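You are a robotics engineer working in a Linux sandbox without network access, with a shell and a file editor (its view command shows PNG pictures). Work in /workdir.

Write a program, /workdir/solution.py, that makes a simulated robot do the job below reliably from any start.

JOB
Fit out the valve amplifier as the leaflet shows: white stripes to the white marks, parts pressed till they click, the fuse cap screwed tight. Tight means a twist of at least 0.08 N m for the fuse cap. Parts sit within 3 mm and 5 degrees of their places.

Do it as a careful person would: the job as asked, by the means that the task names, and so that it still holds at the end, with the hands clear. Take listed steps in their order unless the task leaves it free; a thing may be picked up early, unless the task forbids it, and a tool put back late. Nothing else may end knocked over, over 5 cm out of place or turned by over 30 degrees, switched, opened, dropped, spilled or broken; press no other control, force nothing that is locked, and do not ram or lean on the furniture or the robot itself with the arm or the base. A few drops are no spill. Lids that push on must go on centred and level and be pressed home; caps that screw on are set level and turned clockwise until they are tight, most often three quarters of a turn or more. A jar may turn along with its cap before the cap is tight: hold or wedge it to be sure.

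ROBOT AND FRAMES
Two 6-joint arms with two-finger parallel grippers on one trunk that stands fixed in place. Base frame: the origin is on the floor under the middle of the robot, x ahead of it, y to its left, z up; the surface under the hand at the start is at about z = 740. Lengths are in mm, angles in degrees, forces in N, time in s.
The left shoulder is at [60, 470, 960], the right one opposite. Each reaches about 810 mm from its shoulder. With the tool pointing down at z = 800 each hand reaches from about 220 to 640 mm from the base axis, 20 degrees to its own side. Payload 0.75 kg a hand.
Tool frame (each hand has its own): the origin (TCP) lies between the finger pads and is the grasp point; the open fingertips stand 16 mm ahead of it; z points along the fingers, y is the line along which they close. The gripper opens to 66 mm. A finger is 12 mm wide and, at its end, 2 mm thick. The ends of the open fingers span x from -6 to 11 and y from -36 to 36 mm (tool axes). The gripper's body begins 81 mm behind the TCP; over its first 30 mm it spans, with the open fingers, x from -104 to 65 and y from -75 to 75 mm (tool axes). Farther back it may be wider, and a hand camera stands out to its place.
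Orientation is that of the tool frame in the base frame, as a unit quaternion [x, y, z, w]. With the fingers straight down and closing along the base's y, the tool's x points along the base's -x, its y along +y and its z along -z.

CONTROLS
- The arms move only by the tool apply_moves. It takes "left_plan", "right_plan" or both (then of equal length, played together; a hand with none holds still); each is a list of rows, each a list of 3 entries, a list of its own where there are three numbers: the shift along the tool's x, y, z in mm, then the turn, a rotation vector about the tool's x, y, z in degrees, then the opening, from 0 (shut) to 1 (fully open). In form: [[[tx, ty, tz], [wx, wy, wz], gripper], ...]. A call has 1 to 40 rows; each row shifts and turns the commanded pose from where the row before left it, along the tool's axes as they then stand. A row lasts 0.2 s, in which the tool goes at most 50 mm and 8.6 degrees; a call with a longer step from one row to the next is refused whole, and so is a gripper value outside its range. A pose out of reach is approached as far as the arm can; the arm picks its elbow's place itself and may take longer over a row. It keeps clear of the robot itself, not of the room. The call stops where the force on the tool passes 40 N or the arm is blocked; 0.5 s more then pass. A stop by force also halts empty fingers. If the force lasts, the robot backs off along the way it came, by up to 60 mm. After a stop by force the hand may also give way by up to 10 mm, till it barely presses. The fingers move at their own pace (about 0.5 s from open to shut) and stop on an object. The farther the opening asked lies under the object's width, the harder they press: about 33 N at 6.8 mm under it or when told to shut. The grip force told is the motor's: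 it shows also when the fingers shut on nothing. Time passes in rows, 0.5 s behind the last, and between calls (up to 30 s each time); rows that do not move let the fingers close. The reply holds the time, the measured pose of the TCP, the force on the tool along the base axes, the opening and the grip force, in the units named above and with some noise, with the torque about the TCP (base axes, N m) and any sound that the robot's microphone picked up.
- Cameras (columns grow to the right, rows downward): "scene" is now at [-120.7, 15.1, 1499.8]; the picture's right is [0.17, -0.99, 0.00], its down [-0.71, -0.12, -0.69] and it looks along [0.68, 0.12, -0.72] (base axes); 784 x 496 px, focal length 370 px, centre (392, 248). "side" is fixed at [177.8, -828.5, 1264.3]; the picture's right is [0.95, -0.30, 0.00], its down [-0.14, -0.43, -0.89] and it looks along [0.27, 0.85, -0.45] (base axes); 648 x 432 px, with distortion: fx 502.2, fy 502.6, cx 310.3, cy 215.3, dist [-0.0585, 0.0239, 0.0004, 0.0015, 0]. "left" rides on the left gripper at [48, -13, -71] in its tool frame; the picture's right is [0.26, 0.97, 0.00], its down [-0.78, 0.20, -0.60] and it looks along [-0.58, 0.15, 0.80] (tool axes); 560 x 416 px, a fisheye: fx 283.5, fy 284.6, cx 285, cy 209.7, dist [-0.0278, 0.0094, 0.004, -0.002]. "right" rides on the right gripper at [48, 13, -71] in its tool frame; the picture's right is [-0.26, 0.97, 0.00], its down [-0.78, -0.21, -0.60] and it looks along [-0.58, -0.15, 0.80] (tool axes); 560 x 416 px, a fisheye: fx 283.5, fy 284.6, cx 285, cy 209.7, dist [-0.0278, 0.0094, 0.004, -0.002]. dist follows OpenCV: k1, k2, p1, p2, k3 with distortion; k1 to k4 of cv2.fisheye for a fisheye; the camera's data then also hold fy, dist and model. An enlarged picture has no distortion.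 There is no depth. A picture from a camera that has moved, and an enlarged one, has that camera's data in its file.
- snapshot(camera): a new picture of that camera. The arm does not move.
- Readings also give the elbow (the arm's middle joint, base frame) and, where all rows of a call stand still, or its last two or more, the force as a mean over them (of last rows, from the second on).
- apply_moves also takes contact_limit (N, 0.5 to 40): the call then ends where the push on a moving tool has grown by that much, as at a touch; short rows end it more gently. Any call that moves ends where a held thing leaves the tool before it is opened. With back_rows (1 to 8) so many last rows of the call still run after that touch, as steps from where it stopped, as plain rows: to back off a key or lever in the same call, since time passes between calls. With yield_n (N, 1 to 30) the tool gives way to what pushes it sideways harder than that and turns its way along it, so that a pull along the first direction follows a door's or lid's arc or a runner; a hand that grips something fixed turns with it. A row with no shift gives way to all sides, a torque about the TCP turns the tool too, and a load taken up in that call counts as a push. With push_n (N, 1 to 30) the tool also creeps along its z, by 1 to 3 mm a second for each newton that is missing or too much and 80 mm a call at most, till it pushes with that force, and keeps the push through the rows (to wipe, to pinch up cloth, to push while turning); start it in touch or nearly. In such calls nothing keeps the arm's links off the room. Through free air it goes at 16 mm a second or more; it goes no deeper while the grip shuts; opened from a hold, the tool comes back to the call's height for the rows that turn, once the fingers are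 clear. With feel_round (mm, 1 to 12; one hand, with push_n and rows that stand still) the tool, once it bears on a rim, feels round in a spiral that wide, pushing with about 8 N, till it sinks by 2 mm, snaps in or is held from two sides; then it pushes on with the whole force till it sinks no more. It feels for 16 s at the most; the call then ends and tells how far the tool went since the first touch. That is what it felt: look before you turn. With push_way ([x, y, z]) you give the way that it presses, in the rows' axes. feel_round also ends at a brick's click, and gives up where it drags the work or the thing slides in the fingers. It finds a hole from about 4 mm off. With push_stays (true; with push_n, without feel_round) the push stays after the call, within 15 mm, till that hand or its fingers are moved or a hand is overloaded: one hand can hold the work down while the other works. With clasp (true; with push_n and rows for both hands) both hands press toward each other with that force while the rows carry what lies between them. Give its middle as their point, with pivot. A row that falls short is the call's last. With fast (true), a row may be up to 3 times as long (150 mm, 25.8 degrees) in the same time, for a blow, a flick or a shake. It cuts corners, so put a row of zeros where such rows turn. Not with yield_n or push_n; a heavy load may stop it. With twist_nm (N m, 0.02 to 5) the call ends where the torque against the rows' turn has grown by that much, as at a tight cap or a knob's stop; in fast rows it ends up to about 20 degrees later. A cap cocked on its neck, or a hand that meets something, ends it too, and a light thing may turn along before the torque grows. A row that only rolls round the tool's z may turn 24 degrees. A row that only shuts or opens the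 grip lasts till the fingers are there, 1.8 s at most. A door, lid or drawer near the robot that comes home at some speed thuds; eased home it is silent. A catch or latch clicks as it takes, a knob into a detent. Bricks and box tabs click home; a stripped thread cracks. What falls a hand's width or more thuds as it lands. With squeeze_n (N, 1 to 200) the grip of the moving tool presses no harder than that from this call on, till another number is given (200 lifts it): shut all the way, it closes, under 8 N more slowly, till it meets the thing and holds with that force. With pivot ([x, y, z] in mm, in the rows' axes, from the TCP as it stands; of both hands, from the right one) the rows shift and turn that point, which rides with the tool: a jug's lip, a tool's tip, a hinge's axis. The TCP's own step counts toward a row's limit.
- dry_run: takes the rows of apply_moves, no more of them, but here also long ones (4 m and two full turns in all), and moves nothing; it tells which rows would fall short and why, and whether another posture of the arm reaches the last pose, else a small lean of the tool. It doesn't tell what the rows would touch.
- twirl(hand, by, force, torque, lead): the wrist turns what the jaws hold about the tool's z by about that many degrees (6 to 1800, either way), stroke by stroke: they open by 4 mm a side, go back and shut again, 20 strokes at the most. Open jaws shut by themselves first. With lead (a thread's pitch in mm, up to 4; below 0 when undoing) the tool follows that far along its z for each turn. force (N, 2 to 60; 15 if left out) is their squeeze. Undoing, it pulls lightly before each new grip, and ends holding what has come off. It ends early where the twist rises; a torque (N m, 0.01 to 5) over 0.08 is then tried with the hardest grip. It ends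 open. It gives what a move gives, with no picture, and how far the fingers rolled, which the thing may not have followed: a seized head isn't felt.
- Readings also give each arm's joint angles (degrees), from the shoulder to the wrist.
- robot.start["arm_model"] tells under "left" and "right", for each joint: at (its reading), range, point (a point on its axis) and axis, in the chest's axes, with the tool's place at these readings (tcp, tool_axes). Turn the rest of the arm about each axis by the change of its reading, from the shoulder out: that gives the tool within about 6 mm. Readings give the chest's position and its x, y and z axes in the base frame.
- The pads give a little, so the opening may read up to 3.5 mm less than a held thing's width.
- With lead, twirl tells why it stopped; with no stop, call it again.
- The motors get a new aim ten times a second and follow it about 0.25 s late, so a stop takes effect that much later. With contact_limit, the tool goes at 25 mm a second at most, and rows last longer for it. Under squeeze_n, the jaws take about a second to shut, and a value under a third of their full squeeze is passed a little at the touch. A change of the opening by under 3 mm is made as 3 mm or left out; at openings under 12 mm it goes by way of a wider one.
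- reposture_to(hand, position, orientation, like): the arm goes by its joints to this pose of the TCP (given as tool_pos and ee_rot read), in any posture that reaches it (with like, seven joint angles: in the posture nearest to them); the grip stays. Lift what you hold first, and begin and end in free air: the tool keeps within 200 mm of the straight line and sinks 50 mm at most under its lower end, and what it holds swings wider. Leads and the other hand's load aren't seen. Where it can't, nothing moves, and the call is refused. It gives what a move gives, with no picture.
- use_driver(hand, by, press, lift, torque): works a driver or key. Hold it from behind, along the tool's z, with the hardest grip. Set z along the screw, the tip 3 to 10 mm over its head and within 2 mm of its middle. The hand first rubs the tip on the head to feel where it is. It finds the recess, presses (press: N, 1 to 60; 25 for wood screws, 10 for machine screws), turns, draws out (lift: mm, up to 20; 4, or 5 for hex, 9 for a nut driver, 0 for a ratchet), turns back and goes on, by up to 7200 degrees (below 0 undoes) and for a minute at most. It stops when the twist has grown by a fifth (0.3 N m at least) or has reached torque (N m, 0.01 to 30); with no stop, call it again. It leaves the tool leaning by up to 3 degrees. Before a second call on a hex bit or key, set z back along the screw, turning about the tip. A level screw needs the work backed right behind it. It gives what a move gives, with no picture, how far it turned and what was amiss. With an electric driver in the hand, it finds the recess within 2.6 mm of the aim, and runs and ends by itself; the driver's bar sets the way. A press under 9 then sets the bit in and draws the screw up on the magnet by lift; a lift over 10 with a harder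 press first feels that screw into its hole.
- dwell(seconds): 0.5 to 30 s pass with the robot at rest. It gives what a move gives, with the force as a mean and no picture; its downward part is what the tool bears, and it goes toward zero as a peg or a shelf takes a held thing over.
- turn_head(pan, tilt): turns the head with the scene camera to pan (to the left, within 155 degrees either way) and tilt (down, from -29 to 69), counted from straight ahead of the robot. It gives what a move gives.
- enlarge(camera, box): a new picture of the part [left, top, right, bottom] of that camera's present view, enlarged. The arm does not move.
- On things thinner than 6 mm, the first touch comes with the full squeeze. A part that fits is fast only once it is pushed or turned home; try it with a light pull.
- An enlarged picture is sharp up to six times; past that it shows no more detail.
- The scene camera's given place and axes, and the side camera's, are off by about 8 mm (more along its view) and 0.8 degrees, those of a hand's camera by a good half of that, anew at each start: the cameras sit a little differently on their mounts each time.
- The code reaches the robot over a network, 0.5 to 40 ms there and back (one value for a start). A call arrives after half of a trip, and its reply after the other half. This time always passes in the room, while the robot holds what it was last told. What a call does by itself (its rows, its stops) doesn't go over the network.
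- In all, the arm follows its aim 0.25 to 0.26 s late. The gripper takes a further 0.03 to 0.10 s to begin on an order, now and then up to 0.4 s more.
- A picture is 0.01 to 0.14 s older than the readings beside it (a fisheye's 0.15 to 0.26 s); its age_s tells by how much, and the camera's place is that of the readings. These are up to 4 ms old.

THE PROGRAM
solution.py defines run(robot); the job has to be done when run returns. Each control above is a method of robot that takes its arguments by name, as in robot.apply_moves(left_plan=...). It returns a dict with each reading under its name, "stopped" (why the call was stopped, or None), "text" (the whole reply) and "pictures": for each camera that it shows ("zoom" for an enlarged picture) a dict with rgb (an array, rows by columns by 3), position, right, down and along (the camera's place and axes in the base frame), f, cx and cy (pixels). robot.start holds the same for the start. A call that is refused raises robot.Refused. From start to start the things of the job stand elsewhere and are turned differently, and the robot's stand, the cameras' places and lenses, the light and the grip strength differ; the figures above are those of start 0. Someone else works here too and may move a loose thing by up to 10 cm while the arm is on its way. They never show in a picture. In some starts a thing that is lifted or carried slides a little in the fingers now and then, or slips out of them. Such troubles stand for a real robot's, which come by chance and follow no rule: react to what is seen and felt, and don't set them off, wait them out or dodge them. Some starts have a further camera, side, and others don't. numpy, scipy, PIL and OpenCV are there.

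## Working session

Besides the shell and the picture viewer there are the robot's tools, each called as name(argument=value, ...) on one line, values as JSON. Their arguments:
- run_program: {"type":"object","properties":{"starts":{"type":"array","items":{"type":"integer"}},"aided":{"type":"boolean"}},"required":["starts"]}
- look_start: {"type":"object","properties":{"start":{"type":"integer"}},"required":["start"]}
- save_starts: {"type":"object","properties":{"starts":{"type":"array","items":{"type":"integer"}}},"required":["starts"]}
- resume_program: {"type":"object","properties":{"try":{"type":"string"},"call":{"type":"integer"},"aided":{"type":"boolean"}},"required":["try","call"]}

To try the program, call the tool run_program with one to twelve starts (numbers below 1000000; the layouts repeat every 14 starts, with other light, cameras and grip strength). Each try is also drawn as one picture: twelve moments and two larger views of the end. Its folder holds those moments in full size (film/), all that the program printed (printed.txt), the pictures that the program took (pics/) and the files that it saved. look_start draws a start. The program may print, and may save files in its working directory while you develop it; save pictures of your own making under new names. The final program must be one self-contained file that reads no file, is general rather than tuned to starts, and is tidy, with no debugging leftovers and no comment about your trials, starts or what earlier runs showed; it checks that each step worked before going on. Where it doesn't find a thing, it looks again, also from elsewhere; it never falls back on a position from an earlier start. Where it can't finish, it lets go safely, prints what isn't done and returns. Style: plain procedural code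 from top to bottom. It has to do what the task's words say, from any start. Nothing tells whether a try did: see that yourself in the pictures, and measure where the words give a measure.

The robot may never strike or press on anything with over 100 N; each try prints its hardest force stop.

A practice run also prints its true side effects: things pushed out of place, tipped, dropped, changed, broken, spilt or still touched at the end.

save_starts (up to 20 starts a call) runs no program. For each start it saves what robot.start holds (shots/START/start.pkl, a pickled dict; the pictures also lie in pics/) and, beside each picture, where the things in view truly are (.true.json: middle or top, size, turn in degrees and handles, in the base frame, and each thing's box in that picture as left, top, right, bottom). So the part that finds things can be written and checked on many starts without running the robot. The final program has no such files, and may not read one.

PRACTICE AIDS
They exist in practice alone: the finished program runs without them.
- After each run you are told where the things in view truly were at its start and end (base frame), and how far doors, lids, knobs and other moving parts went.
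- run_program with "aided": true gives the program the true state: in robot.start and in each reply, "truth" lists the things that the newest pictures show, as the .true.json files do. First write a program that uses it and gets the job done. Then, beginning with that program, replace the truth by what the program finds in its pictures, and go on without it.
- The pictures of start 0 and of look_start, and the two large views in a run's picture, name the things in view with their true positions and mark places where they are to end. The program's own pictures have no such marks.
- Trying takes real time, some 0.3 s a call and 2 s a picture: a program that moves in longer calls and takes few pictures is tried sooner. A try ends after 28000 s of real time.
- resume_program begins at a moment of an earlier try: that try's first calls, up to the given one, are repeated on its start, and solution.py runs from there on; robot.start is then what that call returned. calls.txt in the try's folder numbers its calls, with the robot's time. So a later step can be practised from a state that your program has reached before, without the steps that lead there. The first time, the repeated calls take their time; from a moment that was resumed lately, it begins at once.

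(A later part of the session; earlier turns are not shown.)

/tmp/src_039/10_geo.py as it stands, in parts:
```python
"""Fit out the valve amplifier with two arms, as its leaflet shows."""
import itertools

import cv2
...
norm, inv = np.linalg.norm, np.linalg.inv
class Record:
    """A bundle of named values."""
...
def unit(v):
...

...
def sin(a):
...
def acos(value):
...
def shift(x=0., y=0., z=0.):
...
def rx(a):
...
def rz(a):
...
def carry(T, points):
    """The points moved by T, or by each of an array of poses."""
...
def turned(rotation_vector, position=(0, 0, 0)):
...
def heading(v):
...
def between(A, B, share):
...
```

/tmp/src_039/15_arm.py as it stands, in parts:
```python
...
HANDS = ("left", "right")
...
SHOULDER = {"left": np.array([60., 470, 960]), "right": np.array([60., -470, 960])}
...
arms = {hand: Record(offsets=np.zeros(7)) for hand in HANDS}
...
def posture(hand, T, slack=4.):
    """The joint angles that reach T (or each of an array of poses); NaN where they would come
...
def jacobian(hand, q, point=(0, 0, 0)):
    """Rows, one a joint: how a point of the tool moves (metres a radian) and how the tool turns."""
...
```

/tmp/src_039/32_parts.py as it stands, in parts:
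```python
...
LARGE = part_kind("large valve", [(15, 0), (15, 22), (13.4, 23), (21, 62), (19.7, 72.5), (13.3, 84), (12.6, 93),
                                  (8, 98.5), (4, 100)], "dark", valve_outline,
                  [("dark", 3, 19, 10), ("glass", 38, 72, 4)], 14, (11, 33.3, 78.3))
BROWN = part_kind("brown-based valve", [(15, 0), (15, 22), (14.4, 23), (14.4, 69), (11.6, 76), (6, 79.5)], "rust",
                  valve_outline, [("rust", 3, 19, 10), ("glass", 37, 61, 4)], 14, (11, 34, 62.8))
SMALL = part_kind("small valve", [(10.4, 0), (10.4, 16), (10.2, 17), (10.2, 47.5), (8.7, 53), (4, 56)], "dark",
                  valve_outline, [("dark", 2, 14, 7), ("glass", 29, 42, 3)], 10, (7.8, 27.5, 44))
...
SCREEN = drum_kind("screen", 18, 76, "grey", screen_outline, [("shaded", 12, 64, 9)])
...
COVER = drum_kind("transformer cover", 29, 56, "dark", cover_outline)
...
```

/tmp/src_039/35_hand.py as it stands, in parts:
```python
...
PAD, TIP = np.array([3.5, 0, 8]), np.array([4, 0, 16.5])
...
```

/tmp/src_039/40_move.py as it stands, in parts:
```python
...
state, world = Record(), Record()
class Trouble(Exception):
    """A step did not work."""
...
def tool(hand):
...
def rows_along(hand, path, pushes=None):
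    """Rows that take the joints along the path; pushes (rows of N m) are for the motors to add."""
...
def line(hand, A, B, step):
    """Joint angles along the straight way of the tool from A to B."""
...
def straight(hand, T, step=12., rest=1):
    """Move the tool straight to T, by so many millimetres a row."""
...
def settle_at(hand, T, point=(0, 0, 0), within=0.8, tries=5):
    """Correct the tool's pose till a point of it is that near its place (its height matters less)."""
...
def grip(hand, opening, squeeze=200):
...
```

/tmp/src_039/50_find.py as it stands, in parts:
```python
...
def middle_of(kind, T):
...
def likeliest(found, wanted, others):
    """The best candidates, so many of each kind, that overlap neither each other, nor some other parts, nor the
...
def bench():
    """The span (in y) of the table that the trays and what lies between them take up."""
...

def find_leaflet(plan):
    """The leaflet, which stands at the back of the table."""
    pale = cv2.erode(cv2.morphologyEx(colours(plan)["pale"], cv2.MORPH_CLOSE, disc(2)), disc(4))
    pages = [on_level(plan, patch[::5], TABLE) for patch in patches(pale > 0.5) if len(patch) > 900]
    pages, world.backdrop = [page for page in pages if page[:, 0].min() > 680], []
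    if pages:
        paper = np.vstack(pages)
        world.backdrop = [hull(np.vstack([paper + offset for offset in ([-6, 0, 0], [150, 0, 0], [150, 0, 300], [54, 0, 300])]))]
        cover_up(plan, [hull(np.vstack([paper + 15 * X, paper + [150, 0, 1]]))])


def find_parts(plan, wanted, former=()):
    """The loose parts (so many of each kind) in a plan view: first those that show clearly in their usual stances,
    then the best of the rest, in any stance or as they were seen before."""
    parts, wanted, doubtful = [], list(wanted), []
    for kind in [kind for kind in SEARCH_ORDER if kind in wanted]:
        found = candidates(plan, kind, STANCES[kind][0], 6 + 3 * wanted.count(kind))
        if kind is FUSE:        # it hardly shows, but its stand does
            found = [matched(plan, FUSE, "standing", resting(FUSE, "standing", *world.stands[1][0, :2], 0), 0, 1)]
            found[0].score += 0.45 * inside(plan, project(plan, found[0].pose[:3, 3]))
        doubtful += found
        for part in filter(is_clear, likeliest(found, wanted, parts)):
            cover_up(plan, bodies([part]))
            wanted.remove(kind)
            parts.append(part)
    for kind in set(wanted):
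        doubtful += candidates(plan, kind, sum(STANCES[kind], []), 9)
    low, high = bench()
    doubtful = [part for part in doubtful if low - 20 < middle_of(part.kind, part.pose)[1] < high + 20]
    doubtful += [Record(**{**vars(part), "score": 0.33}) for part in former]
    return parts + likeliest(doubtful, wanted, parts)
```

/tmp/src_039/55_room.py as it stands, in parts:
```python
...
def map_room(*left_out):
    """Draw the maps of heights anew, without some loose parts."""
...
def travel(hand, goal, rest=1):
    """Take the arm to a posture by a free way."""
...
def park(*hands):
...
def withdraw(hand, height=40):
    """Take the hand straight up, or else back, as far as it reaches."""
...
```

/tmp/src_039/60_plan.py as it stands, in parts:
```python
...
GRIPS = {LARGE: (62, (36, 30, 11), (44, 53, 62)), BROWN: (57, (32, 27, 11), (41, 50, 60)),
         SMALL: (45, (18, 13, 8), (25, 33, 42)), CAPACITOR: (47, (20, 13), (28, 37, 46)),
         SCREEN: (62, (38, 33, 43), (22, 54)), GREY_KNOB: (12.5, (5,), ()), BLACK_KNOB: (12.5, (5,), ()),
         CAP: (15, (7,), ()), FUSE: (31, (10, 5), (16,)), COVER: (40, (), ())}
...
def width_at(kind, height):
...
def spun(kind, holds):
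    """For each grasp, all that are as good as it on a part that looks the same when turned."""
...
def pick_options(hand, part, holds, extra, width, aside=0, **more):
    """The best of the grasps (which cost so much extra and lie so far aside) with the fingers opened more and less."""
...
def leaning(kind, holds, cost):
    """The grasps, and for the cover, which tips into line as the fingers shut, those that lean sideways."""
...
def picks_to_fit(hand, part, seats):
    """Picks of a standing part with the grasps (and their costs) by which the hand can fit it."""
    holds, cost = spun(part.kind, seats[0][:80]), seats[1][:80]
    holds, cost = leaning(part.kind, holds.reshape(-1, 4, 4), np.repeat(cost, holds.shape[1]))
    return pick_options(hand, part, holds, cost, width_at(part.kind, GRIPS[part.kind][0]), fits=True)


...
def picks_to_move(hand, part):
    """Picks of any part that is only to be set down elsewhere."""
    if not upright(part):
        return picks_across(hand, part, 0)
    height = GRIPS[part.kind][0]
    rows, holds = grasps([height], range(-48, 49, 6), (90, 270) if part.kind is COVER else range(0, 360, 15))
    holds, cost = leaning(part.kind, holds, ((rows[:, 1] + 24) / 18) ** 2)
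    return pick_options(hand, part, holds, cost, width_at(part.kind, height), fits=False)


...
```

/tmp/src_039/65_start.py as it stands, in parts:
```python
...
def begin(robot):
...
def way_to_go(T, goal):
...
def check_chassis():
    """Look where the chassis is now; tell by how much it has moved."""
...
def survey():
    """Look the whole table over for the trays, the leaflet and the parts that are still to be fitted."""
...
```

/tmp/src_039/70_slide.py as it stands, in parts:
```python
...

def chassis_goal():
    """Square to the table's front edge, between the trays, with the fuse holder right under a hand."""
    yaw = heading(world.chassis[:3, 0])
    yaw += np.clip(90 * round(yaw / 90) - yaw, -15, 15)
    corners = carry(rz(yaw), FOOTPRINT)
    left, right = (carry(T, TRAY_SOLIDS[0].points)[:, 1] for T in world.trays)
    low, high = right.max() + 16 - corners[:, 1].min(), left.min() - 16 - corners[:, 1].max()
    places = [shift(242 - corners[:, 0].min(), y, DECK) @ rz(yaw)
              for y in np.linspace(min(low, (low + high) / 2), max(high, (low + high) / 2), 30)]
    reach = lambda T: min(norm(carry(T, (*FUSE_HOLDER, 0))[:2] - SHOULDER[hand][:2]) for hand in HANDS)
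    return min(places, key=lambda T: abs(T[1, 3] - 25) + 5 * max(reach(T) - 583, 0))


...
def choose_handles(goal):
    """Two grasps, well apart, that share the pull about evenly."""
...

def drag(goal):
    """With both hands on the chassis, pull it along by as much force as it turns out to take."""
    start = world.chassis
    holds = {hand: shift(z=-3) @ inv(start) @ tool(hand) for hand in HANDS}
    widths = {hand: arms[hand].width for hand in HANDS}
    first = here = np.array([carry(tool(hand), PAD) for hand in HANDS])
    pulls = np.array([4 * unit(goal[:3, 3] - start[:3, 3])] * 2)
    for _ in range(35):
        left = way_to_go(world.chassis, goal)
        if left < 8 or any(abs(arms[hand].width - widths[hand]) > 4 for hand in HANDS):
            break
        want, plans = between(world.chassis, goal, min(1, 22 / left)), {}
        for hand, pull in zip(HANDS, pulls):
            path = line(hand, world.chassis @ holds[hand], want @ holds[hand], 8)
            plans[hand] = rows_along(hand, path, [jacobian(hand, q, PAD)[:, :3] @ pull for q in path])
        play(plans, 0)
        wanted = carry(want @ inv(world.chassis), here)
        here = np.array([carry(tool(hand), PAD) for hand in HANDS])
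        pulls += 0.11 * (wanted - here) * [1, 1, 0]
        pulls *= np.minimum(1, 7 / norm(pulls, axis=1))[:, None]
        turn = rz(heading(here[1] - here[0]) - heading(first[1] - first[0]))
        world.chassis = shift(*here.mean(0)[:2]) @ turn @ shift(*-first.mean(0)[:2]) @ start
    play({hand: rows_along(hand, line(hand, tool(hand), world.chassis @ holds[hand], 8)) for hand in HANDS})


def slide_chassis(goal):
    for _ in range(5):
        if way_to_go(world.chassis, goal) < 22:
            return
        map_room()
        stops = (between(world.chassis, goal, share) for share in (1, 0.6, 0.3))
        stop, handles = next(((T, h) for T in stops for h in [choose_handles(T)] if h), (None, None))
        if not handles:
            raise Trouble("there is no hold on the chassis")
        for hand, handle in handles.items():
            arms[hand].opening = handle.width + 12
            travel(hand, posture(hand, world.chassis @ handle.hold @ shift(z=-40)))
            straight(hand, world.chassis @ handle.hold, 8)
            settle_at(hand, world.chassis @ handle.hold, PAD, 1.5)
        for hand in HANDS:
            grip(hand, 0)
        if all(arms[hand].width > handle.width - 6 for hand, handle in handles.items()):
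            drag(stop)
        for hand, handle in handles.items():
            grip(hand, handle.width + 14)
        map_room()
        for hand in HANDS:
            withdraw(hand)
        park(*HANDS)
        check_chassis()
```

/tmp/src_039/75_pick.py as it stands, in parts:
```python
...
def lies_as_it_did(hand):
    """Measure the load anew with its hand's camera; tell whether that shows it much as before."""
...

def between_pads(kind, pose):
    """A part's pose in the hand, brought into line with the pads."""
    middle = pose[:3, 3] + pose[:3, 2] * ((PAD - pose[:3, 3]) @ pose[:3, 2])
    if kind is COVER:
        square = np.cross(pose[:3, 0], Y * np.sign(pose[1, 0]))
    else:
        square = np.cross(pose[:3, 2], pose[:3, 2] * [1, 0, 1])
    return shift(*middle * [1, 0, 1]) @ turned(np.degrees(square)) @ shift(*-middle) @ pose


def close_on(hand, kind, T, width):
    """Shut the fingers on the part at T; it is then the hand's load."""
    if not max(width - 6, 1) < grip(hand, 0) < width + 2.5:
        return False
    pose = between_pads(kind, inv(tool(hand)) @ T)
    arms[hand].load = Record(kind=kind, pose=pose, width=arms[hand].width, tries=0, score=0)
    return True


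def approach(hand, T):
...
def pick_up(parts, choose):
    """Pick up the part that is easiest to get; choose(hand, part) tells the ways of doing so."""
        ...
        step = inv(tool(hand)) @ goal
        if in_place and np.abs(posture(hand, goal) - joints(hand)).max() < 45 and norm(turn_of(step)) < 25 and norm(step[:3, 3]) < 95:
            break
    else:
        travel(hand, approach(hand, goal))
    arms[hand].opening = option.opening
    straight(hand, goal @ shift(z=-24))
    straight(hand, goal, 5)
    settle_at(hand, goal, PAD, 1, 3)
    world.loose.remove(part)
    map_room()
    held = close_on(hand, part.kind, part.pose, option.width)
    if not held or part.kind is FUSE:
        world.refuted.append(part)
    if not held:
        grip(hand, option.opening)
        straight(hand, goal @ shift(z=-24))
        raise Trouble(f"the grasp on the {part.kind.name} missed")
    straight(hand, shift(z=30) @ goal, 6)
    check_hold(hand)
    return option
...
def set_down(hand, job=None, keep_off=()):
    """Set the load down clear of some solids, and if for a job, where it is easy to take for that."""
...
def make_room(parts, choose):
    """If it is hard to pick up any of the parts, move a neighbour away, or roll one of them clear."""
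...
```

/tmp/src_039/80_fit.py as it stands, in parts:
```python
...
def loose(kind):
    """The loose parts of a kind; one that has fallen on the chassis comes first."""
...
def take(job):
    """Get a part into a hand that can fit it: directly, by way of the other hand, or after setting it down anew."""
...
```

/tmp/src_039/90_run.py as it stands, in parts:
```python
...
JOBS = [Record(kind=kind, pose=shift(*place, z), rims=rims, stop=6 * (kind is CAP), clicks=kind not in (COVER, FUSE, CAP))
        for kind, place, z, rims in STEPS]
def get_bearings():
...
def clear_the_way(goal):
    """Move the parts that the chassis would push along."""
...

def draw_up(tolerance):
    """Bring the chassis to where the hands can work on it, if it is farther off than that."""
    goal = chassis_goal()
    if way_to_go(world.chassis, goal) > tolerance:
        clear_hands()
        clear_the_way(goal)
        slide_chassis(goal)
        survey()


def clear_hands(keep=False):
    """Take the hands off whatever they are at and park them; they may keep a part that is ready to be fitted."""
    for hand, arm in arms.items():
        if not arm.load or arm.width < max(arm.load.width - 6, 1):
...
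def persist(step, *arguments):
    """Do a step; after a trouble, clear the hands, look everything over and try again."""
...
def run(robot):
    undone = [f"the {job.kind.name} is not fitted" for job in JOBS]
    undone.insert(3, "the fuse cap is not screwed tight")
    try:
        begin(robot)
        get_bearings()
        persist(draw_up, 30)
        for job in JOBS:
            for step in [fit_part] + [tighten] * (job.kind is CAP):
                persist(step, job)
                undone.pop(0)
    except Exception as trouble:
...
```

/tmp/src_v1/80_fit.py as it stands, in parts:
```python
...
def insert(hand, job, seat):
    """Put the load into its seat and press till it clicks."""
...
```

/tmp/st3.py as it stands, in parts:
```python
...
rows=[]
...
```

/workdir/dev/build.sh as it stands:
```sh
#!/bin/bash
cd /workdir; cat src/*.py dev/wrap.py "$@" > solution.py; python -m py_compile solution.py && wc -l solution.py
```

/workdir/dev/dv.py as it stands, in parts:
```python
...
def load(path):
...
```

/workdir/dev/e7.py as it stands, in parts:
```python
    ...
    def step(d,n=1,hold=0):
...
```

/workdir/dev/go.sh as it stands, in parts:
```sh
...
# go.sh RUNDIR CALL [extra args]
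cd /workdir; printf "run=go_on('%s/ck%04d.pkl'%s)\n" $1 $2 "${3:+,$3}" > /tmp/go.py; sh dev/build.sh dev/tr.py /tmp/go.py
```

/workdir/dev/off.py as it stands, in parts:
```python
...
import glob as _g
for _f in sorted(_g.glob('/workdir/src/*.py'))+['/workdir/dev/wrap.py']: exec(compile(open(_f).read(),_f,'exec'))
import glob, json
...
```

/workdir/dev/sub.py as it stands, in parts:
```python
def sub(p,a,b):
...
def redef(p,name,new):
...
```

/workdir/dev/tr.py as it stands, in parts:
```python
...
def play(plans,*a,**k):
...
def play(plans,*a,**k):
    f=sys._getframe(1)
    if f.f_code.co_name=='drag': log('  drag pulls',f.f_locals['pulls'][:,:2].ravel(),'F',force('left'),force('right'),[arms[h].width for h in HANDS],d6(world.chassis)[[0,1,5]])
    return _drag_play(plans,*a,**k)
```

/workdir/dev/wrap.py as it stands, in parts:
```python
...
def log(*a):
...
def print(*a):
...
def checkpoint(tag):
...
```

```bash
cd /workdir; cat dev/sub.py; cat > /tmp/ed.py <<'E'
import sys; sys.path.insert(0,'/workdir/dev')
from sub import *
# 1, 2: gentle closing, cover
redef('src/75_pick.py','between_pads','''def between_pads(kind, pose):
    """A part's pose in the hand, brought into line with the pads; the cover yields by a few degrees only."""
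    middle = pose[:3, 3] + pose[:3, 2] * ((PAD - pose[:3, 3]) @ pose[:3, 2])
    if kind is COVER:
        square = np.cross(pose[:3, 0], Y * np.sign(pose[1, 0]))
        square *= sin(4) / max(norm(square), sin(4))
    else:
        square = np.cross(pose[:3, 2], pose[:3, 2] * [1, 0, 1])
    return shift(*middle * [1, 0, 1]) @ turned(np.degrees(square)) @ shift(*-middle) @ pose
''')
redef('src/75_pick.py','close_on','''def close_on(hand, kind, T, width):
    """Shut the fingers, gently at first, on the part at T; it is then the hand's load."""
    grip(hand, 0, 6)
    if not max(width - 6, 1) < grip(hand, 0) < width + (5.5 if kind is COVER else 2.5):
        return False
    pose = between_pads(kind, inv(tool(hand)) @ T)
    arms[hand].load = Record(kind=kind, pose=pose, width=arms[hand].width, tries=0, score=0)
    return True
''')
redef('src/60_plan.py','leaning','''def leaning(holds, cost, leans):
    """The grasps leaned sideways by each of some angles, and what they then cost."""
    holds = [shift(z=abs(lean) / 8) @ holds @ shift(*PAD) @ rx(lean) @ shift(*-PAD - Z * abs(lean) / 4) for lean in leans]
    return np.vstack(holds), np.concatenate([cost + abs(lean) / 2.5 for lean in leans])
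''')
sub('src/60_plan.py','''    holds, cost = spun(part.kind, seats[0][:80]), seats[1][:80]
    holds, cost = leaning(part.kind, holds.reshape(-1, 4, 4), np.repeat(cost, holds.shape[1]))
    return pick_options(hand, part, holds, cost, width_at(part.kind, GRIPS[part.kind][0]), fits=True)''',
'''    holds, width = spun(part.kind, seats[0][:80]), width_at(part.kind, GRIPS[part.kind][0])
    return pick_options(hand, part, holds.reshape(-1, 4, 4), np.repeat(seats[1][:80], holds.shape[1]), width, fits=True)''')
sub('src/60_plan.py','''    holds, cost = leaning(part.kind, holds, ((rows[:, 1] + 24) / 18) ** 2)''',
'''    holds, cost = leaning(holds, ((rows[:, 1] + 24) / 18) ** 2, (0, -6, 6, -12, 12, -17, 17) if part.kind is COVER else [0])''')
# 3: scoop
sub('src/75_pick.py','''    settle_at(hand, goal, PAD, 1, 3)
    world.loose.remove(part)
''','''    settle_at(hand, goal, PAD, 1, 3)
    if part.stance == "lying" and abs(goal[2, 1]) > sin(15):      # keep the lower finger down as it shuts
        straight(hand, shift(z=-5) @ goal, 2)
    world.loose.remove(part)
''')
# 4: nothing off the bench
sub('src/50_find.py','''    low, high = bench()
    doubtful = [part for part in doubtful if low - 20 < middle_of(part.kind, part.pose)[1] < high + 20]
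''','''    doubtful = [part for part in doubtful if on_bench(part, 20)]
''')
sub('src/50_find.py','''        doubtful += found
        for part in filter(is_clear, likeliest(found, wanted, parts)):''','''        doubtful += found
        for part in filter(is_clear, likeliest([part for part in found if on_bench(part, 70)], wanted, parts)):''')
sub('src/50_find.py','''def find_leaflet(plan):''','''def on_bench(part, margin):
    low, high = bench()
    return low - margin < middle_of(part.kind, part.pose)[1] < high + margin


def find_leaflet(plan):''')
# 5: drag
sub('src/70_slide.py','''def chassis_goal():
    """Square to the table's front edge, between the trays, with the fuse holder right under a hand."""
    yaw = heading(world.chassis[:3, 0])
    yaw += np.clip(90 * round(yaw / 90) - yaw, -15, 15)
''','''def chassis_goal(yaw):
    """Turned so, at the table's front edge, between the trays, with the fuse holder right under a hand."""
''')
redef('src/70_slide.py','drag','''def drag(goal):
    """With both hands on the chassis, pull and steer it by as much force as it turns out to take."""
    start, lefts = world.chassis, [np.inf] * 4
    holds = {hand: shift(z=-3) @ inv(start) @ tool(hand) for hand in HANDS}
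    widths = {hand: arms[hand].width for hand in HANDS}
    first = here = np.array([carry(tool(hand), PAD) for hand in HANDS])
    pull, couple = 4 * unit(goal[:3, 3] - start[:3, 3]), np.zeros(3)
    for _ in range(35):
        lefts.append(way_to_go(world.chassis, goal))
        if not 8 < lefts[-1] < lefts[-5] - 3 or any(abs(arms[hand].width - widths[hand]) > 4 for hand in HANDS):
            break
        want, plans = between(world.chassis, goal, min(1, 22 / lefts[-1])), {}
        for hand, force in zip(HANDS, (pull + couple, pull - couple)):
            path = line(hand, world.chassis @ holds[hand], want @ holds[hand], 8)
            plans[hand] = rows_along(hand, path, [jacobian(hand, q, PAD)[:, :3] @ force for q in path])
        play(plans, 0)
        wanted = carry(want @ inv(world.chassis), here)
        here = np.array([carry(tool(hand), PAD) for hand in HANDS])
        lags = (wanted - here) * [1, 1, 0]
        pull, couple = (force * 6.5 / max(norm(force), 6.5)
                        for force in (pull + 0.11 * lags.mean(0), couple + 0.15 * (lags[0] - lags[1])))
        turn = rz(heading(here[1] - here[0]) - heading(first[1] - first[0]))
        world.chassis = shift(*here.mean(0)[:2]) @ turn @ shift(*-first.mean(0)[:2]) @ start
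    play({hand: rows_along(hand, line(hand, tool(hand), world.chassis @ holds[hand], 8)) for hand in HANDS})
''')
redef('src/70_slide.py','slide_chassis','''def slide_chassis(goal):
    """Take hold of the chassis, draw it towards the goal and let go."""
    map_room()
    stops = (between(world.chassis, goal, share) for share in (1, 0.6, 0.3))
    stop, handles = next(((T, h) for T in stops for h in [choose_handles(T)] if h), (None, None))
    if not handles:
        raise Trouble("there is no hold on the chassis")
    for hand, handle in handles.items():
        arms[hand].opening = handle.width + 12
        travel(hand, posture(hand, world.chassis @ handle.hold @ shift(z=-40)))
        straight(hand, world.chassis @ handle.hold, 8)
        settle_at(hand, world.chassis @ handle.hold, PAD, 1.5)
    with contextlib.suppress(Trouble):      # the chassis may stick, or a hand slip off it
        if all([grip(hand, 0) > handle.width - 6 for hand, handle in handles.items()]):
            drag(stop)
    for hand, handle in handles.items():
        grip(hand, handle.width + 14)
    map_room()
    for hand in HANDS:
        withdraw(hand)
    park(*HANDS)
    check_chassis()
''')
sub('src/10_geo.py','import itertools\n','import contextlib\nimport itertools\n')
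redef('src/90_run.py','draw_up','''def draw_up(tolerance):
    """Bring the chassis to where the hands can work on it, if it is farther off than that; square it if it will turn."""
    yaw = heading(world.chassis[:3, 0])
    yaw += np.clip(90 * round(yaw / 90) - yaw, -15, 15)
    for attempt in range(5):
        goal = chassis_goal(yaw if attempt < 2 else heading(world.chassis[:3, 0]))
        if way_to_go(world.chassis, goal) < tolerance:
            return
        clear_hands()
        clear_the_way(goal)
        slide_chassis(goal)
        survey()
''')
sub('src/90_run.py','''        persist(draw_up, 30)
''','''        with contextlib.suppress(Trouble):
            persist(draw_up, 24)
''')
sub('dev/tr.py',"f.f_locals['pulls'][:,:2].ravel()","f.f_locals['pull'][:2],f.f_locals['couple'][:2]")
E
python /tmp/ed.py; grep -n "shift(\*-PAD - " src/*.py
```

```text
def sub(p,a,b):
    p='/workdir/'+p; s=open(p).read(); assert a in s,(p,a); assert s.count(a)==1,('many',p,a); open(p,'w').write(s.replace(a,b))
def redef(p,name,new):
    import re
    p='/workdir/'+p; s=open(p).read(); m=re.search(r'^def %s\(.*?(?=^\S|\Z)'%name,s,re.S|re.M)
    m=re.compile(r'^def %s\(.*\n(?:(?:[ \t].*)?\n)*'%name,re.M).search(s); assert m,name
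    tail='\n\n' if m.end()<len(s) else ''
    open(p,'w').write(s[:m.start()]+((new.strip('\n')+'\n'+tail) if new.strip() else '')+s[m.end():])
src/60_plan.py:102:    holds = [shift(z=abs(lean) / 8) @ holds @ shift(*PAD) @ rx(lean) @ shift(*-PAD - Z * abs(lean) / 4) for lean in leans]
```

```bash
cd /workdir; cat > dev/far.py <<'E'
# scenario: draw the chassis up, fit the cover, fetch the far parts
def truths(name):
    tr=state.robot.snapshot(camera='scene').get('truth'); tr=tr if isinstance(tr,list) else tr['things']
    return [(np.round(t['centre']).tolist(),round(t['yaw']),round(t['tilt'])) for t in tr if t['name'].endswith(name)]
def fetch(kind,x):
    far=[p for p in world.loose if p.kind is kind and middle_of(kind,p.pose)[0]>x]
    if not far: return log('NOTHING FAR')
    far=[max(far,key=lambda p:norm(middle_of(kind,p.pose)[:2]-SHOULDER['left'][:2]))]; m=middle_of(kind,far[0].pose)
    make_room(far,picks_across)
    far=[min([p for p in world.loose if p.kind is kind],key=lambda p:norm(middle_of(kind,p.pose)-m))]
    checkpoint('far'); log('FAR',kind.name,middle_of(kind,far[0].pose),truths(kind.name))
    o=pick_up(far,picks_across); log('SLOPE',90-acos(abs((o.part.pose@o.hold)[2,1])),'cost',o.cost); lies_as_it_did(o.hand); set_down(o.hand)
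def limited(step,*arguments):
    for attempt in range(4):
        try:
            if attempt: clear_hands(keep=True); check_chassis(); survey()
            return step(*arguments)
        except Exception as trouble: print(f"Trouble: {trouble}.")
    log('FAILED')
@session
def run(robot):
    begin(robot); get_bearings(); persist(draw_up,24)
    limited(fit_part,JOBS[0])
    for kind in (SMALL,BROWN,SCREEN,LARGE):
        for p in list(world.loose):
            if p.kind is kind and norm(middle_of(kind,p.pose)[:2]-SHOULDER['left'][:2])>640: limited(fetch,kind,640)
    clear_hands()
E
sh dev/build.sh dev/tr.py dev/far.py; python -c "
for l in (1,5,13,7,9,4): print(l,[s for s in range(210,290) if s%14==l])"
```

```text
2889 solution.py
1 [211, 225, 239, 253, 267, 281]
5 [215, 229, 243, 257, 271, 285]
13 [223, 237, 251, 265, 279]
7 [217, 231, 245, 259, 273, 287]
9 [219, 233, 247, 261, 275, 289]
4 [214, 228, 242, 256, 270, 284]
```

run_program(starts=[209,203,205,211,215,217,223,231,237,214], aided=true)

```text
start 209: the program ran to its end; ended at 309 s after 163 calls; force stops 0; side effects: none; picture: runs/041_start209/film.png
truly, at the start (base frame, mm): amplifier chassis middle [541.0, 63.0, 789.0], turned 169.0 degrees; fuse middle [568.0, -198.0, 764.0], turned -92.0 degrees; transformer cover middle [559.0, -380.0, 776.0], turned -87.0 degrees; large valve middle [534.0, 383.0, 767.0], turned -5.0 degrees; large valve middle [579.0, 512.0, 768.0], turned 64.0 degrees; brown-based valve middle [588.0, 392.0, 762.0], turned -145.0 degrees; small valve middle [686.0, 171.0, 750.0], turned -89.0 degrees; small valve middle [731.0, 294.0, 750.0], turned -178.0 degrees; valve screen middle [460.0, 408.0, 766.0], turned -40.0 degrees; valve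 screen middle [349.0, 424.0, 758.0], turned -51.0 degrees; capacitor middle [611.0, -176.0, 763.0], turned -46.0 degrees; capacitor middle [598.0, -251.0, 763.0], turned -107.0 degrees; grey knob middle [367.0, -223.0, 749.0], turned -87.0 degrees; black knob middle [459.0, -328.0, 757.0], turned 129.0 degrees; grey knob middle [348.0, -330.0, 749.0], turned 166.0 degrees; fuse cap middle [544.0, -266.0, 760.0], turned 131.0 degrees
truly, at the end (base frame, mm): amplifier chassis middle [393.0, 30.0, 789.0], turned -180.0 degrees; fuse middle [568.0, -198.0, 764.0], turned -92.0 degrees; transformer cover middle [497.0, -23.0, 816.0], turned 0.0 degrees; large valve middle [534.0, 383.0, 767.0], turned -4.0 degrees; large valve middle [579.0, 512.0, 768.0], turned 64.0 degrees; brown-based valve middle [588.0, 392.0, 763.0], turned -145.0 degrees; small valve middle [442.0, 316.0, 758.0], turned 179.0 degrees; small valve middle [493.0, 316.0, 758.0], turned -150.0 degrees; valve screen middle [460.0, 408.0, 766.0], turned -40.0 degrees; valve screen middle [349.0, 424.0, 758.0], turned -51.0 degrees; capacitor middle [612.0, -178.0, 763.0], turned -69.0 degrees; capacitor middle [596.0, -250.0, 763.0], turned 150.0 degrees; grey knob middle [367.0, -223.0, 749.0], turned -87.0 degrees; black knob middle [459.0, -328.0, 757.0], turned 129.0 degrees; grey knob middle [348.0, -330.0, 749.0], turned 166.0 degrees; fuse cap middle [544.0, -266.0, 760.0], turned 131.0 degrees

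start 203: the program ran to its end; ended at 297 s after 179 calls; force stops 0; side effects: none; picture: runs/041_start203/film.png
truly, at the start (base frame, mm): amplifier chassis middle [547.0, 84.0, 789.0], turned 178.0 degrees; fuse middle [531.0, -199.0, 764.0], turned -81.0 degrees; transformer cover middle [641.0, -214.0, 776.0], turned -150.0 degrees; large valve middle [520.0, 263.0, 771.0], turned 140.0 degrees; large valve middle [613.0, 469.0, 767.0], turned 141.0 degrees; brown-based valve middle [713.0, 437.0, 766.0], turned -84.0 degrees; small valve middle [669.0, 331.0, 758.0], turned -144.0 degrees; small valve middle [568.0, 340.0, 758.0], turned 83.0 degrees; valve screen middle [485.0, 374.0, 766.0], turned -17.0 degrees; valve screen middle [319.0, 233.0, 758.0], turned -95.0 degrees; capacitor middle [687.0, -307.0, 763.0], turned 123.0 degrees; capacitor middle [642.0, -367.0, 763.0], turned 98.0 degrees; grey knob middle [392.0, -83.0, 749.0], turned 66.0 degrees; black knob middle [469.0, -307.0, 757.0], turned 124.0 degrees; grey knob middle [462.0, -411.0, 757.0], turned -35.0 degrees; fuse cap middle [549.0, -356.0, 760.0], turned -154.0 degrees
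truly, at the end (base frame, mm): amplifier chassis middle [395.0, 31.0, 789.0], turned -178.0 degrees; fuse middle [531.0, -199.0, 764.0], turned -81.0 degrees; transformer cover middle [501.0, -17.0, 816.0], turned 1.0 degrees; large valve middle [520.0, 263.0, 771.0], turned 140.0 degrees; large valve middle [613.0, 469.0, 767.0], turned 141.0 degrees; brown-based valve middle [468.0, 466.0, 763.0], turned 143.0 degrees; small valve middle [669.0, 331.0, 758.0], turned -144.0 degrees; small valve middle [568.0, 340.0, 758.0], turned 83.0 degrees; valve screen middle [485.0, 374.0, 766.0], turned -17.0 degrees; valve screen middle [319.0, 233.0, 758.0], turned -95.0 degrees; capacitor middle [684.0, -307.0, 763.0], turned 179.0 degrees; capacitor middle [639.0, -366.0, 763.0], turned 158.0 degrees; grey knob middle [397.0, -120.0, 749.0], turned -59.0 degrees; black knob middle [469.0, -307.0, 757.0], turned 124.0 degrees; grey knob middle [462.0, -411.0, 757.0], turned -35.0 degrees; fuse cap middle [549.0, -356.0, 760.0], turned -154.0 degrees

start 205: the program ran to its end; ended at 245 s after 137 calls; force stops 0; side effects: none; picture: runs/041_start205/film.png
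truly, at the start (base frame, mm): amplifier chassis middle [549.0, 43.0, 789.0], turned 170.0 degrees; fuse middle [556.0, -175.0, 764.0], turned -87.0 degrees; transformer cover middle [530.0, -337.0, 776.0], turned -34.0 degrees; large valve middle [708.0, 431.0, 773.0], turned 63.0 degrees; large valve middle [574.0, 292.0, 767.0], turned 95.0 degrees; brown-based valve middle [556.0, 357.0, 763.0], turned 75.0 degrees; small valve middle [530.0, 437.0, 758.0], turned -121.0 degrees; small valve middle [599.0, 392.0, 758.0], turned -173.0 degrees; valve screen middle [290.0, 249.0, 758.0], turned 94.0 degrees; valve screen middle [297.0, 428.0, 758.0], turned 105.0 degrees; capacitor middle [660.0, -164.0, 763.0], turned -96.0 degrees; capacitor middle [708.0, -350.0, 763.0], turned -173.0 degrees; grey knob middle [463.0, -144.0, 757.0], turned 161.0 degrees; black knob middle [470.0, -248.0, 757.0], turned 76.0 degrees; grey knob middle [357.0, -284.0, 749.0], turned 59.0 degrees; fuse cap middle [576.0, -215.0, 760.0], turned -150.0 degrees
truly, at the end (base frame, mm): amplifier chassis middle [394.0, 23.0, 789.0], turned 178.0 degrees; fuse middle [556.0, -175.0, 764.0], turned -87.0 degrees; transformer cover middle [497.0, -33.0, 816.0], turned -3.0 degrees; large valve middle [475.0, 371.0, 767.0], turned -10.0 degrees; large valve middle [574.0, 292.0, 767.0], turned 95.0 degrees; brown-based valve middle [556.0, 357.0, 763.0], turned 75.0 degrees; small valve middle [530.0, 437.0, 758.0], turned -121.0 degrees; small valve middle [599.0, 392.0, 758.0], turned -173.0 degrees; valve screen middle [290.0, 249.0, 758.0], turned 94.0 degrees; valve screen middle [297.0, 428.0, 758.0], turned 105.0 degrees; capacitor middle [660.0, -164.0, 763.0], turned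 -96.0 degrees; capacitor middle [708.0, -350.0, 763.0], turned -173.0 degrees; grey knob middle [463.0, -144.0, 757.0], turned 161.0 degrees; black knob middle [470.0, -248.0, 757.0], turned 76.0 degrees; grey knob middle [357.0, -284.0, 749.0], turned 59.0 degrees; fuse cap middle [576.0, -215.0, 760.0], turned -150.0 degrees

start 211: the program ran to its end; ended at 326 s after 191 calls; force stops 1, the hardest at 40 N; side effects: none; picture: runs/041_start211/film.png
truly, at the start (base frame, mm): amplifier chassis middle [602.0, 58.0, 789.0], turned -95.0 degrees; fuse middle [558.0, -207.0, 764.0], turned -91.0 degrees; transformer cover middle [554.0, -362.0, 776.0], turned -91.0 degrees; large valve middle [628.0, 436.0, 767.0], turned -137.0 degrees; large valve middle [532.0, 294.0, 767.0], turned -9.0 degrees; brown-based valve middle [787.0, 455.0, 755.0], turned 177.0 degrees; small valve middle [759.0, 403.0, 750.0], turned -116.0 degrees; small valve middle [557.0, 374.0, 758.0], turned -11.0 degrees; valve screen middle [446.0, 413.0, 766.0], turned 100.0 degrees; valve screen middle [331.0, 275.0, 758.0], turned 68.0 degrees; capacitor middle [602.0, -184.0, 763.0], turned -39.0 degrees; capacitor middle [676.0, -284.0, 763.0], turned -106.0 degrees; grey knob middle [426.0, -109.0, 749.0], turned -131.0 degrees; black knob middle [508.0, -283.0, 757.0], turned 77.0 degrees; grey knob middle [471.0, -338.0, 757.0], turned 39.0 degrees; fuse cap middle [645.0, -382.0, 760.0], turned -104.0 degrees
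truly, at the end (base frame, mm): amplifier chassis middle [346.0, 27.0, 789.0], turned -90.0 degrees; fuse middle [558.0, -207.0, 764.0], turned -91.0 degrees; transformer cover middle [396.0, 132.0, 816.0], turned 91.0 degrees; large valve middle [628.0, 436.0, 767.0], turned -137.0 degrees; large valve middle [532.0, 294.0, 767.0], turned -9.0 degrees; brown-based valve middle [446.0, 219.0, 755.0], turned 90.0 degrees; small valve middle [463.0, 334.0, 758.0], turned -179.0 degrees; small valve middle [557.0, 374.0, 758.0], turned -11.0 degrees; valve screen middle [446.0, 413.0, 766.0], turned 100.0 degrees; valve screen middle [331.0, 275.0, 758.0], turned 68.0 degrees; capacitor middle [601.0, -187.0, 763.0], turned -93.0 degrees; capacitor middle [673.0, -285.0, 763.0], turned -162.0 degrees; grey knob middle [368.0, -166.0, 749.0], turned 60.0 degrees; black knob middle [508.0, -283.0, 757.0], turned 77.0 degrees; grey knob middle [471.0, -338.0, 757.0], turned 39.0 degrees; fuse cap middle [645.0, -382.0, 760.0], turned -104.0 degrees
Trouble: a move was stopped (stopped in row 1 (left hand): the force on the tool passed its limit at 40 N (the readings are from after the stop); the commanded pose is now the measured one).

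start 215: the program ran to its end; ended at 483 s after 272 calls; force stops 3, the hardest at 40 N; side effects: none; picture: runs/041_start215/film.png
truly, at the start (base frame, mm): amplifier chassis middle [535.0, 50.0, 789.0], turned -153.0 degrees; fuse middle [555.0, -180.0, 764.0], turned -90.0 degrees; transformer cover middle [555.0, -335.0, 776.0], turned -90.0 degrees; large valve middle [589.0, 402.0, 767.0], turned 37.0 degrees; large valve middle [700.0, 305.0, 767.0], turned -163.0 degrees; brown-based valve middle [646.0, 433.0, 762.0], turned -98.0 degrees; small valve middle [543.0, 295.0, 758.0], turned -110.0 degrees; small valve middle [770.0, 436.0, 750.0], turned 142.0 degrees; valve screen middle [336.0, 280.0, 758.0], turned 42.0 degrees; valve screen middle [454.0, 387.0, 766.0], turned -65.0 degrees; capacitor middle [605.0, -231.0, 763.0], turned -144.0 degrees; capacitor middle [665.0, -381.0, 763.0], turned 155.0 degrees; grey knob middle [377.0, -173.0, 749.0], turned 120.0 degrees; black knob middle [480.0, -291.0, 757.0], turned -37.0 degrees; grey knob middle [483.0, -358.0, 757.0], turned -125.0 degrees; fuse cap middle [612.0, -166.0, 760.0], turned -44.0 degrees
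truly, at the end (base frame, mm): amplifier chassis middle [414.0, 24.0, 789.0], turned -169.0 degrees; fuse middle [555.0, -180.0, 764.0], turned -90.0 degrees; transformer cover middle [527.0, -6.0, 816.0], turned 12.0 degrees; large valve middle [589.0, 402.0, 767.0], turned 39.0 degrees; large valve middle [429.0, 203.0, 759.0], turned 71.0 degrees; brown-based valve middle [497.0, 350.0, 763.0], turned 122.0 degrees; small valve middle [543.0, 295.0, 758.0], turned -110.0 degrees; small valve middle [796.0, 414.0, 750.0], turned -41.0 degrees; valve screen middle [336.0, 280.0, 758.0], turned 42.0 degrees; valve screen middle [454.0, 387.0, 766.0], turned -65.0 degrees; capacitor middle [602.0, -231.0, 763.0], turned 170.0 degrees; capacitor middle [665.0, -384.0, 763.0], turned -87.0 degrees; grey knob middle [377.0, -173.0, 749.0], turned 120.0 degrees; black knob middle [480.0, -291.0, 757.0], turned -37.0 degrees; grey knob middle [483.0, -358.0, 757.0], turned -125.0 degrees; fuse cap middle [612.0, -166.0, 760.0], turned -44.0 degrees
Trouble: a move was stopped (stopped in row 1 (left hand): the force on the tool passed its limit at 40 N (the readings are from after the stop); the commanded pose is now the measured one).
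Trouble: a move was stopped (stopped in row 1 (left hand): the force on the tool passed its limit at 40 N (the readings are from after the stop); the commanded pose is now the measured one).
Trouble: a move was stopped (stopped in row 7 (left hand): the held thing left the tool; the commanded pose is now the measured one).
Trouble: a move was stopped (stopped in row 1 (left hand): the force on the tool passed its limit at 40 N (the readings are from after the stop); the commanded pose is now the measured one).

start 217: the program ran to its end; ended at 343 s after 202 calls; force stops 0; side effects: none; picture: runs/041_start217/film.png
truly, at the start (base frame, mm): amplifier chassis middle [547.0, 84.0, 789.0], turned 178.0 degrees; fuse middle [531.0, -199.0, 764.0], turned -81.0 degrees; transformer cover middle [641.0, -214.0, 776.0], turned -150.0 degrees; large valve middle [520.0, 263.0, 771.0], turned 140.0 degrees; large valve middle [613.0, 469.0, 767.0], turned 141.0 degrees; brown-based valve middle [713.0, 437.0, 766.0], turned -84.0 degrees; small valve middle [669.0, 331.0, 758.0], turned -144.0 degrees; small valve middle [568.0, 340.0, 758.0], turned 83.0 degrees; valve screen middle [485.0, 374.0, 766.0], turned -17.0 degrees; valve screen middle [319.0, 233.0, 758.0], turned -95.0 degrees; capacitor middle [687.0, -307.0, 763.0], turned 123.0 degrees; capacitor middle [642.0, -367.0, 763.0], turned 98.0 degrees; grey knob middle [392.0, -83.0, 749.0], turned 66.0 degrees; black knob middle [469.0, -307.0, 757.0], turned 124.0 degrees; grey knob middle [462.0, -411.0, 757.0], turned -35.0 degrees; fuse cap middle [549.0, -356.0, 760.0], turned -154.0 degrees
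truly, at the end (base frame, mm): amplifier chassis middle [400.0, 28.0, 789.0], turned 180.0 degrees; fuse middle [543.0, -196.0, 764.0], turned -80.0 degrees; transformer cover middle [504.0, -25.0, 816.0], turned 179.0 degrees; large valve middle [520.0, 263.0, 771.0], turned 140.0 degrees; large valve middle [613.0, 469.0, 767.0], turned 141.0 degrees; brown-based valve middle [467.0, 464.0, 763.0], turned -73.0 degrees; small valve middle [669.0, 331.0, 758.0], turned -144.0 degrees; small valve middle [568.0, 340.0, 758.0], turned 83.0 degrees; valve screen middle [485.0, 374.0, 766.0], turned -17.0 degrees; valve screen middle [319.0, 233.0, 758.0], turned -95.0 degrees; capacitor middle [690.0, -307.0, 763.0], turned 178.0 degrees; capacitor middle [646.0, -363.0, 763.0], turned 157.0 degrees; grey knob middle [393.0, -118.0, 749.0], turned 121.0 degrees; black knob middle [480.0, -304.0, 757.0], turned 123.0 degrees; grey knob middle [470.0, -407.0, 757.0], turned -36.0 degrees; fuse cap middle [559.0, -354.0, 760.0], turned -155.0 degrees
Trouble: the grasp on the transformer cover missed.

start 223: the program ran to its end; ended at 322 s after 167 calls; force stops 0; side effects: none; picture: runs/041_start223/film.png
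truly, at the start (base frame, mm): amplifier chassis middle [541.0, 63.0, 789.0], turned 169.0 degrees; fuse middle [567.0, -198.0, 764.0], turned -92.0 degrees; transformer cover middle [559.0, -380.0, 776.0], turned -87.0 degrees; large valve middle [535.0, 383.0, 767.0], turned -5.0 degrees; large valve middle [579.0, 512.0, 768.0], turned 64.0 degrees; brown-based valve middle [588.0, 392.0, 762.0], turned -145.0 degrees; small valve middle [686.0, 171.0, 750.0], turned -89.0 degrees; small valve middle [731.0, 294.0, 750.0], turned -178.0 degrees; valve screen middle [460.0, 408.0, 766.0], turned -40.0 degrees; valve screen middle [349.0, 424.0, 758.0], turned -51.0 degrees; capacitor middle [611.0, -176.0, 763.0], turned -46.0 degrees; capacitor middle [598.0, -251.0, 763.0], turned -107.0 degrees; grey knob middle [367.0, -223.0, 749.0], turned -87.0 degrees; black knob middle [459.0, -329.0, 757.0], turned 129.0 degrees; grey knob middle [348.0, -330.0, 749.0], turned 166.0 degrees; fuse cap middle [544.0, -266.0, 760.0], turned 131.0 degrees
truly, at the end (base frame, mm): amplifier chassis middle [397.0, 28.0, 789.0], turned -179.0 degrees; fuse middle [567.0, -198.0, 764.0], turned -92.0 degrees; transformer cover middle [502.0, -21.0, 816.0], turned 1.0 degrees; large valve middle [535.0, 383.0, 767.0], turned -5.0 degrees; large valve middle [579.0, 512.0, 768.0], turned 64.0 degrees; brown-based valve middle [589.0, 392.0, 763.0], turned -145.0 degrees; small valve middle [466.0, 191.0, 750.0], turned 120.0 degrees; small valve middle [493.0, 317.0, 758.0], turned -151.0 degrees; valve screen middle [460.0, 407.0, 766.0], turned -40.0 degrees; valve screen middle [349.0, 424.0, 758.0], turned -51.0 degrees; capacitor middle [612.0, -178.0, 763.0], turned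 -69.0 degrees; capacitor middle [596.0, -250.0, 763.0], turned 150.0 degrees; grey knob middle [367.0, -223.0, 749.0], turned -87.0 degrees; black knob middle [459.0, -329.0, 757.0], turned 129.0 degrees; grey knob middle [348.0, -330.0, 749.0], turned 166.0 degrees; fuse cap middle [544.0, -266.0, 760.0], turned 131.0 degrees

start 231: the program ran to its end; ended at 295 s after 174 calls; force stops 0; side effects: none; picture: runs/041_start231/film.png
truly, at the start (base frame, mm): amplifier chassis middle [547.0, 84.0, 789.0], turned 178.0 degrees; fuse middle [531.0, -198.0, 764.0], turned -81.0 degrees; transformer cover middle [641.0, -214.0, 776.0], turned -150.0 degrees; large valve middle [520.0, 263.0, 771.0], turned 140.0 degrees; large valve middle [613.0, 470.0, 767.0], turned 141.0 degrees; brown-based valve middle [713.0, 437.0, 766.0], turned -83.0 degrees; small valve middle [668.0, 331.0, 758.0], turned -144.0 degrees; small valve middle [568.0, 341.0, 758.0], turned 83.0 degrees; valve screen middle [485.0, 374.0, 766.0], turned -17.0 degrees; valve screen middle [319.0, 233.0, 758.0], turned -95.0 degrees; capacitor middle [687.0, -307.0, 763.0], turned 123.0 degrees; capacitor middle [642.0, -367.0, 763.0], turned 98.0 degrees; grey knob middle [392.0, -83.0, 749.0], turned 66.0 degrees; black knob middle [469.0, -307.0, 757.0], turned 124.0 degrees; grey knob middle [462.0, -411.0, 757.0], turned -35.0 degrees; fuse cap middle [550.0, -356.0, 760.0], turned -154.0 degrees
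truly, at the end (base frame, mm): amplifier chassis middle [395.0, 26.0, 789.0], turned -178.0 degrees; fuse middle [531.0, -198.0, 764.0], turned -81.0 degrees; transformer cover middle [501.0, -22.0, 816.0], turned 2.0 degrees; large valve middle [520.0, 263.0, 771.0], turned 140.0 degrees; large valve middle [613.0, 470.0, 767.0], turned 141.0 degrees; brown-based valve middle [466.0, 466.0, 763.0], turned 130.0 degrees; small valve middle [668.0, 331.0, 758.0], turned -144.0 degrees; small valve middle [568.0, 341.0, 758.0], turned 83.0 degrees; valve screen middle [485.0, 374.0, 766.0], turned -17.0 degrees; valve screen middle [319.0, 233.0, 758.0], turned -95.0 degrees; capacitor middle [690.0, -307.0, 763.0], turned -1.0 degrees; capacitor middle [640.0, -365.0, 763.0], turned 158.0 degrees; grey knob middle [396.0, -121.0, 749.0], turned -90.0 degrees; black knob middle [469.0, -307.0, 757.0], turned 124.0 degrees; grey knob middle [462.0, -411.0, 757.0], turned -35.0 degrees; fuse cap middle [550.0, -356.0, 760.0], turned -154.0 degrees

start 237: the program ran to its end; ended at 499 s after 250 calls; force stops 1, the hardest at 40 N; side effects: none; picture: runs/041_start237/film.png
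truly, at the start (base frame, mm): amplifier chassis middle [541.0, 63.0, 789.0], turned 169.0 degrees; fuse middle [567.0, -198.0, 764.0], turned -92.0 degrees; transformer cover middle [559.0, -380.0, 776.0], turned -87.0 degrees; large valve middle [535.0, 383.0, 767.0], turned -5.0 degrees; large valve middle [579.0, 512.0, 768.0], turned 64.0 degrees; brown-based valve middle [588.0, 392.0, 762.0], turned -145.0 degrees; small valve middle [686.0, 171.0, 750.0], turned -89.0 degrees; small valve middle [731.0, 294.0, 750.0], turned -178.0 degrees; valve screen middle [460.0, 408.0, 766.0], turned -40.0 degrees; valve screen middle [349.0, 424.0, 758.0], turned -51.0 degrees; capacitor middle [611.0, -176.0, 763.0], turned -46.0 degrees; capacitor middle [598.0, -251.0, 763.0], turned -107.0 degrees; grey knob middle [367.0, -223.0, 749.0], turned -87.0 degrees; black knob middle [459.0, -329.0, 757.0], turned 129.0 degrees; grey knob middle [348.0, -330.0, 749.0], turned 166.0 degrees; fuse cap middle [544.0, -266.0, 760.0], turned 131.0 degrees
truly, at the end (base frame, mm): amplifier chassis middle [394.0, 29.0, 789.0], turned 180.0 degrees; fuse middle [567.0, -198.0, 764.0], turned -92.0 degrees; transformer cover middle [499.0, -22.0, 816.0], turned -1.0 degrees; large valve middle [535.0, 383.0, 767.0], turned -5.0 degrees; large valve middle [579.0, 512.0, 768.0], turned 64.0 degrees; brown-based valve middle [588.0, 392.0, 763.0], turned -145.0 degrees; small valve middle [686.0, 171.0, 750.0], turned -89.0 degrees; small valve middle [494.0, 316.0, 758.0], turned -149.0 degrees; valve screen middle [460.0, 407.0, 766.0], turned -40.0 degrees; valve screen middle [349.0, 424.0, 758.0], turned -51.0 degrees; capacitor middle [612.0, -178.0, 763.0], turned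 -69.0 degrees; capacitor middle [601.0, -253.0, 763.0], turned -30.0 degrees; grey knob middle [367.0, -223.0, 749.0], turned -87.0 degrees; black knob middle [459.0, -329.0, 757.0], turned 129.0 degrees; grey knob middle [348.0, -330.0, 749.0], turned 166.0 degrees; fuse cap middle [544.0, -266.0, 760.0], turned 131.0 degrees
Trouble: there is no grasp on the small valve.
Trouble: there is no grasp on the small valve.
Trouble: there is no grasp on the small valve.
Trouble: there is no grasp on the small valve.
Trouble: there is no grasp on the small valve.
Trouble: a move was stopped (stopped in row 1 (left hand): the force on the tool passed its limit at 40 N (the readings are from after the stop); the commanded pose is now the measured one).

start 214: the program ran to its end; ended at 302 s after 173 calls; force stops 0; side effects: none; picture: runs/041_start214/film.png
truly, at the start (base frame, mm): amplifier chassis middle [576.0, 23.0, 789.0], turned 175.0 degrees; fuse middle [555.0, -180.0, 764.0], turned -90.0 degrees; transformer cover middle [553.0, -358.0, 776.0], turned -111.0 degrees; large valve middle [528.0, 251.0, 768.0], turned -61.0 degrees; large valve middle [709.0, 436.0, 767.0], turned -4.0 degrees; brown-based valve middle [579.0, 148.0, 755.0], turned -113.0 degrees; small valve middle [602.0, 383.0, 758.0], turned 31.0 degrees; small valve middle [584.0, 459.0, 758.0], turned 29.0 degrees; valve screen middle [453.0, 452.0, 766.0], turned 2.0 degrees; valve screen middle [467.0, 320.0, 786.0], turned -89.0 degrees; capacitor middle [656.0, -195.0, 763.0], turned -131.0 degrees; capacitor middle [700.0, -320.0, 763.0], turned -179.0 degrees; grey knob middle [428.0, -182.0, 757.0], turned 54.0 degrees; black knob middle [469.0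, -292.0, 757.0], turned 149.0 degrees; grey knob middle [314.0, -237.0, 749.0], turned 107.0 degrees; fuse cap middle [627.0, -335.0, 760.0], turned 68.0 degrees
truly, at the end (base frame, mm): amplifier chassis middle [432.0, 18.0, 789.0], turned 175.0 degrees; transformer cover middle [532.0, -42.0, 816.0], turned -5.0 degrees; large valve middle [528.0, 251.0, 768.0], turned -61.0 degrees; large valve middle [407.0, 203.0, 759.0], turned 85.0 degrees; brown-based valve middle [579.0, 148.0, 755.0], turned -113.0 degrees; small valve middle [602.0, 383.0, 758.0], turned 31.0 degrees; small valve middle [584.0, 459.0, 758.0], turned 29.0 degrees; valve screen middle [453.0, 452.0, 766.0], turned 2.0 degrees; valve screen middle [467.0, 320.0, 786.0], turned -89.0 degrees; capacitor middle [654.0, -197.0, 763.0], turned -132.0 degrees; capacitor middle [697.0, -320.0, 763.0], turned 179.0 degrees; grey knob middle [428.0, -182.0, 757.0], turned 54.0 degrees; black knob middle [469.0, -292.0, 757.0], turned 149.0 degrees; grey knob middle [314.0, -237.0, 749.0], turned 107.0 degrees; fuse cap middle [627.0, -335.0, 760.0], turned 68.0 degrees; purple plug middle [452.0, 564.0, 747.0], turned -90.0 degrees
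```

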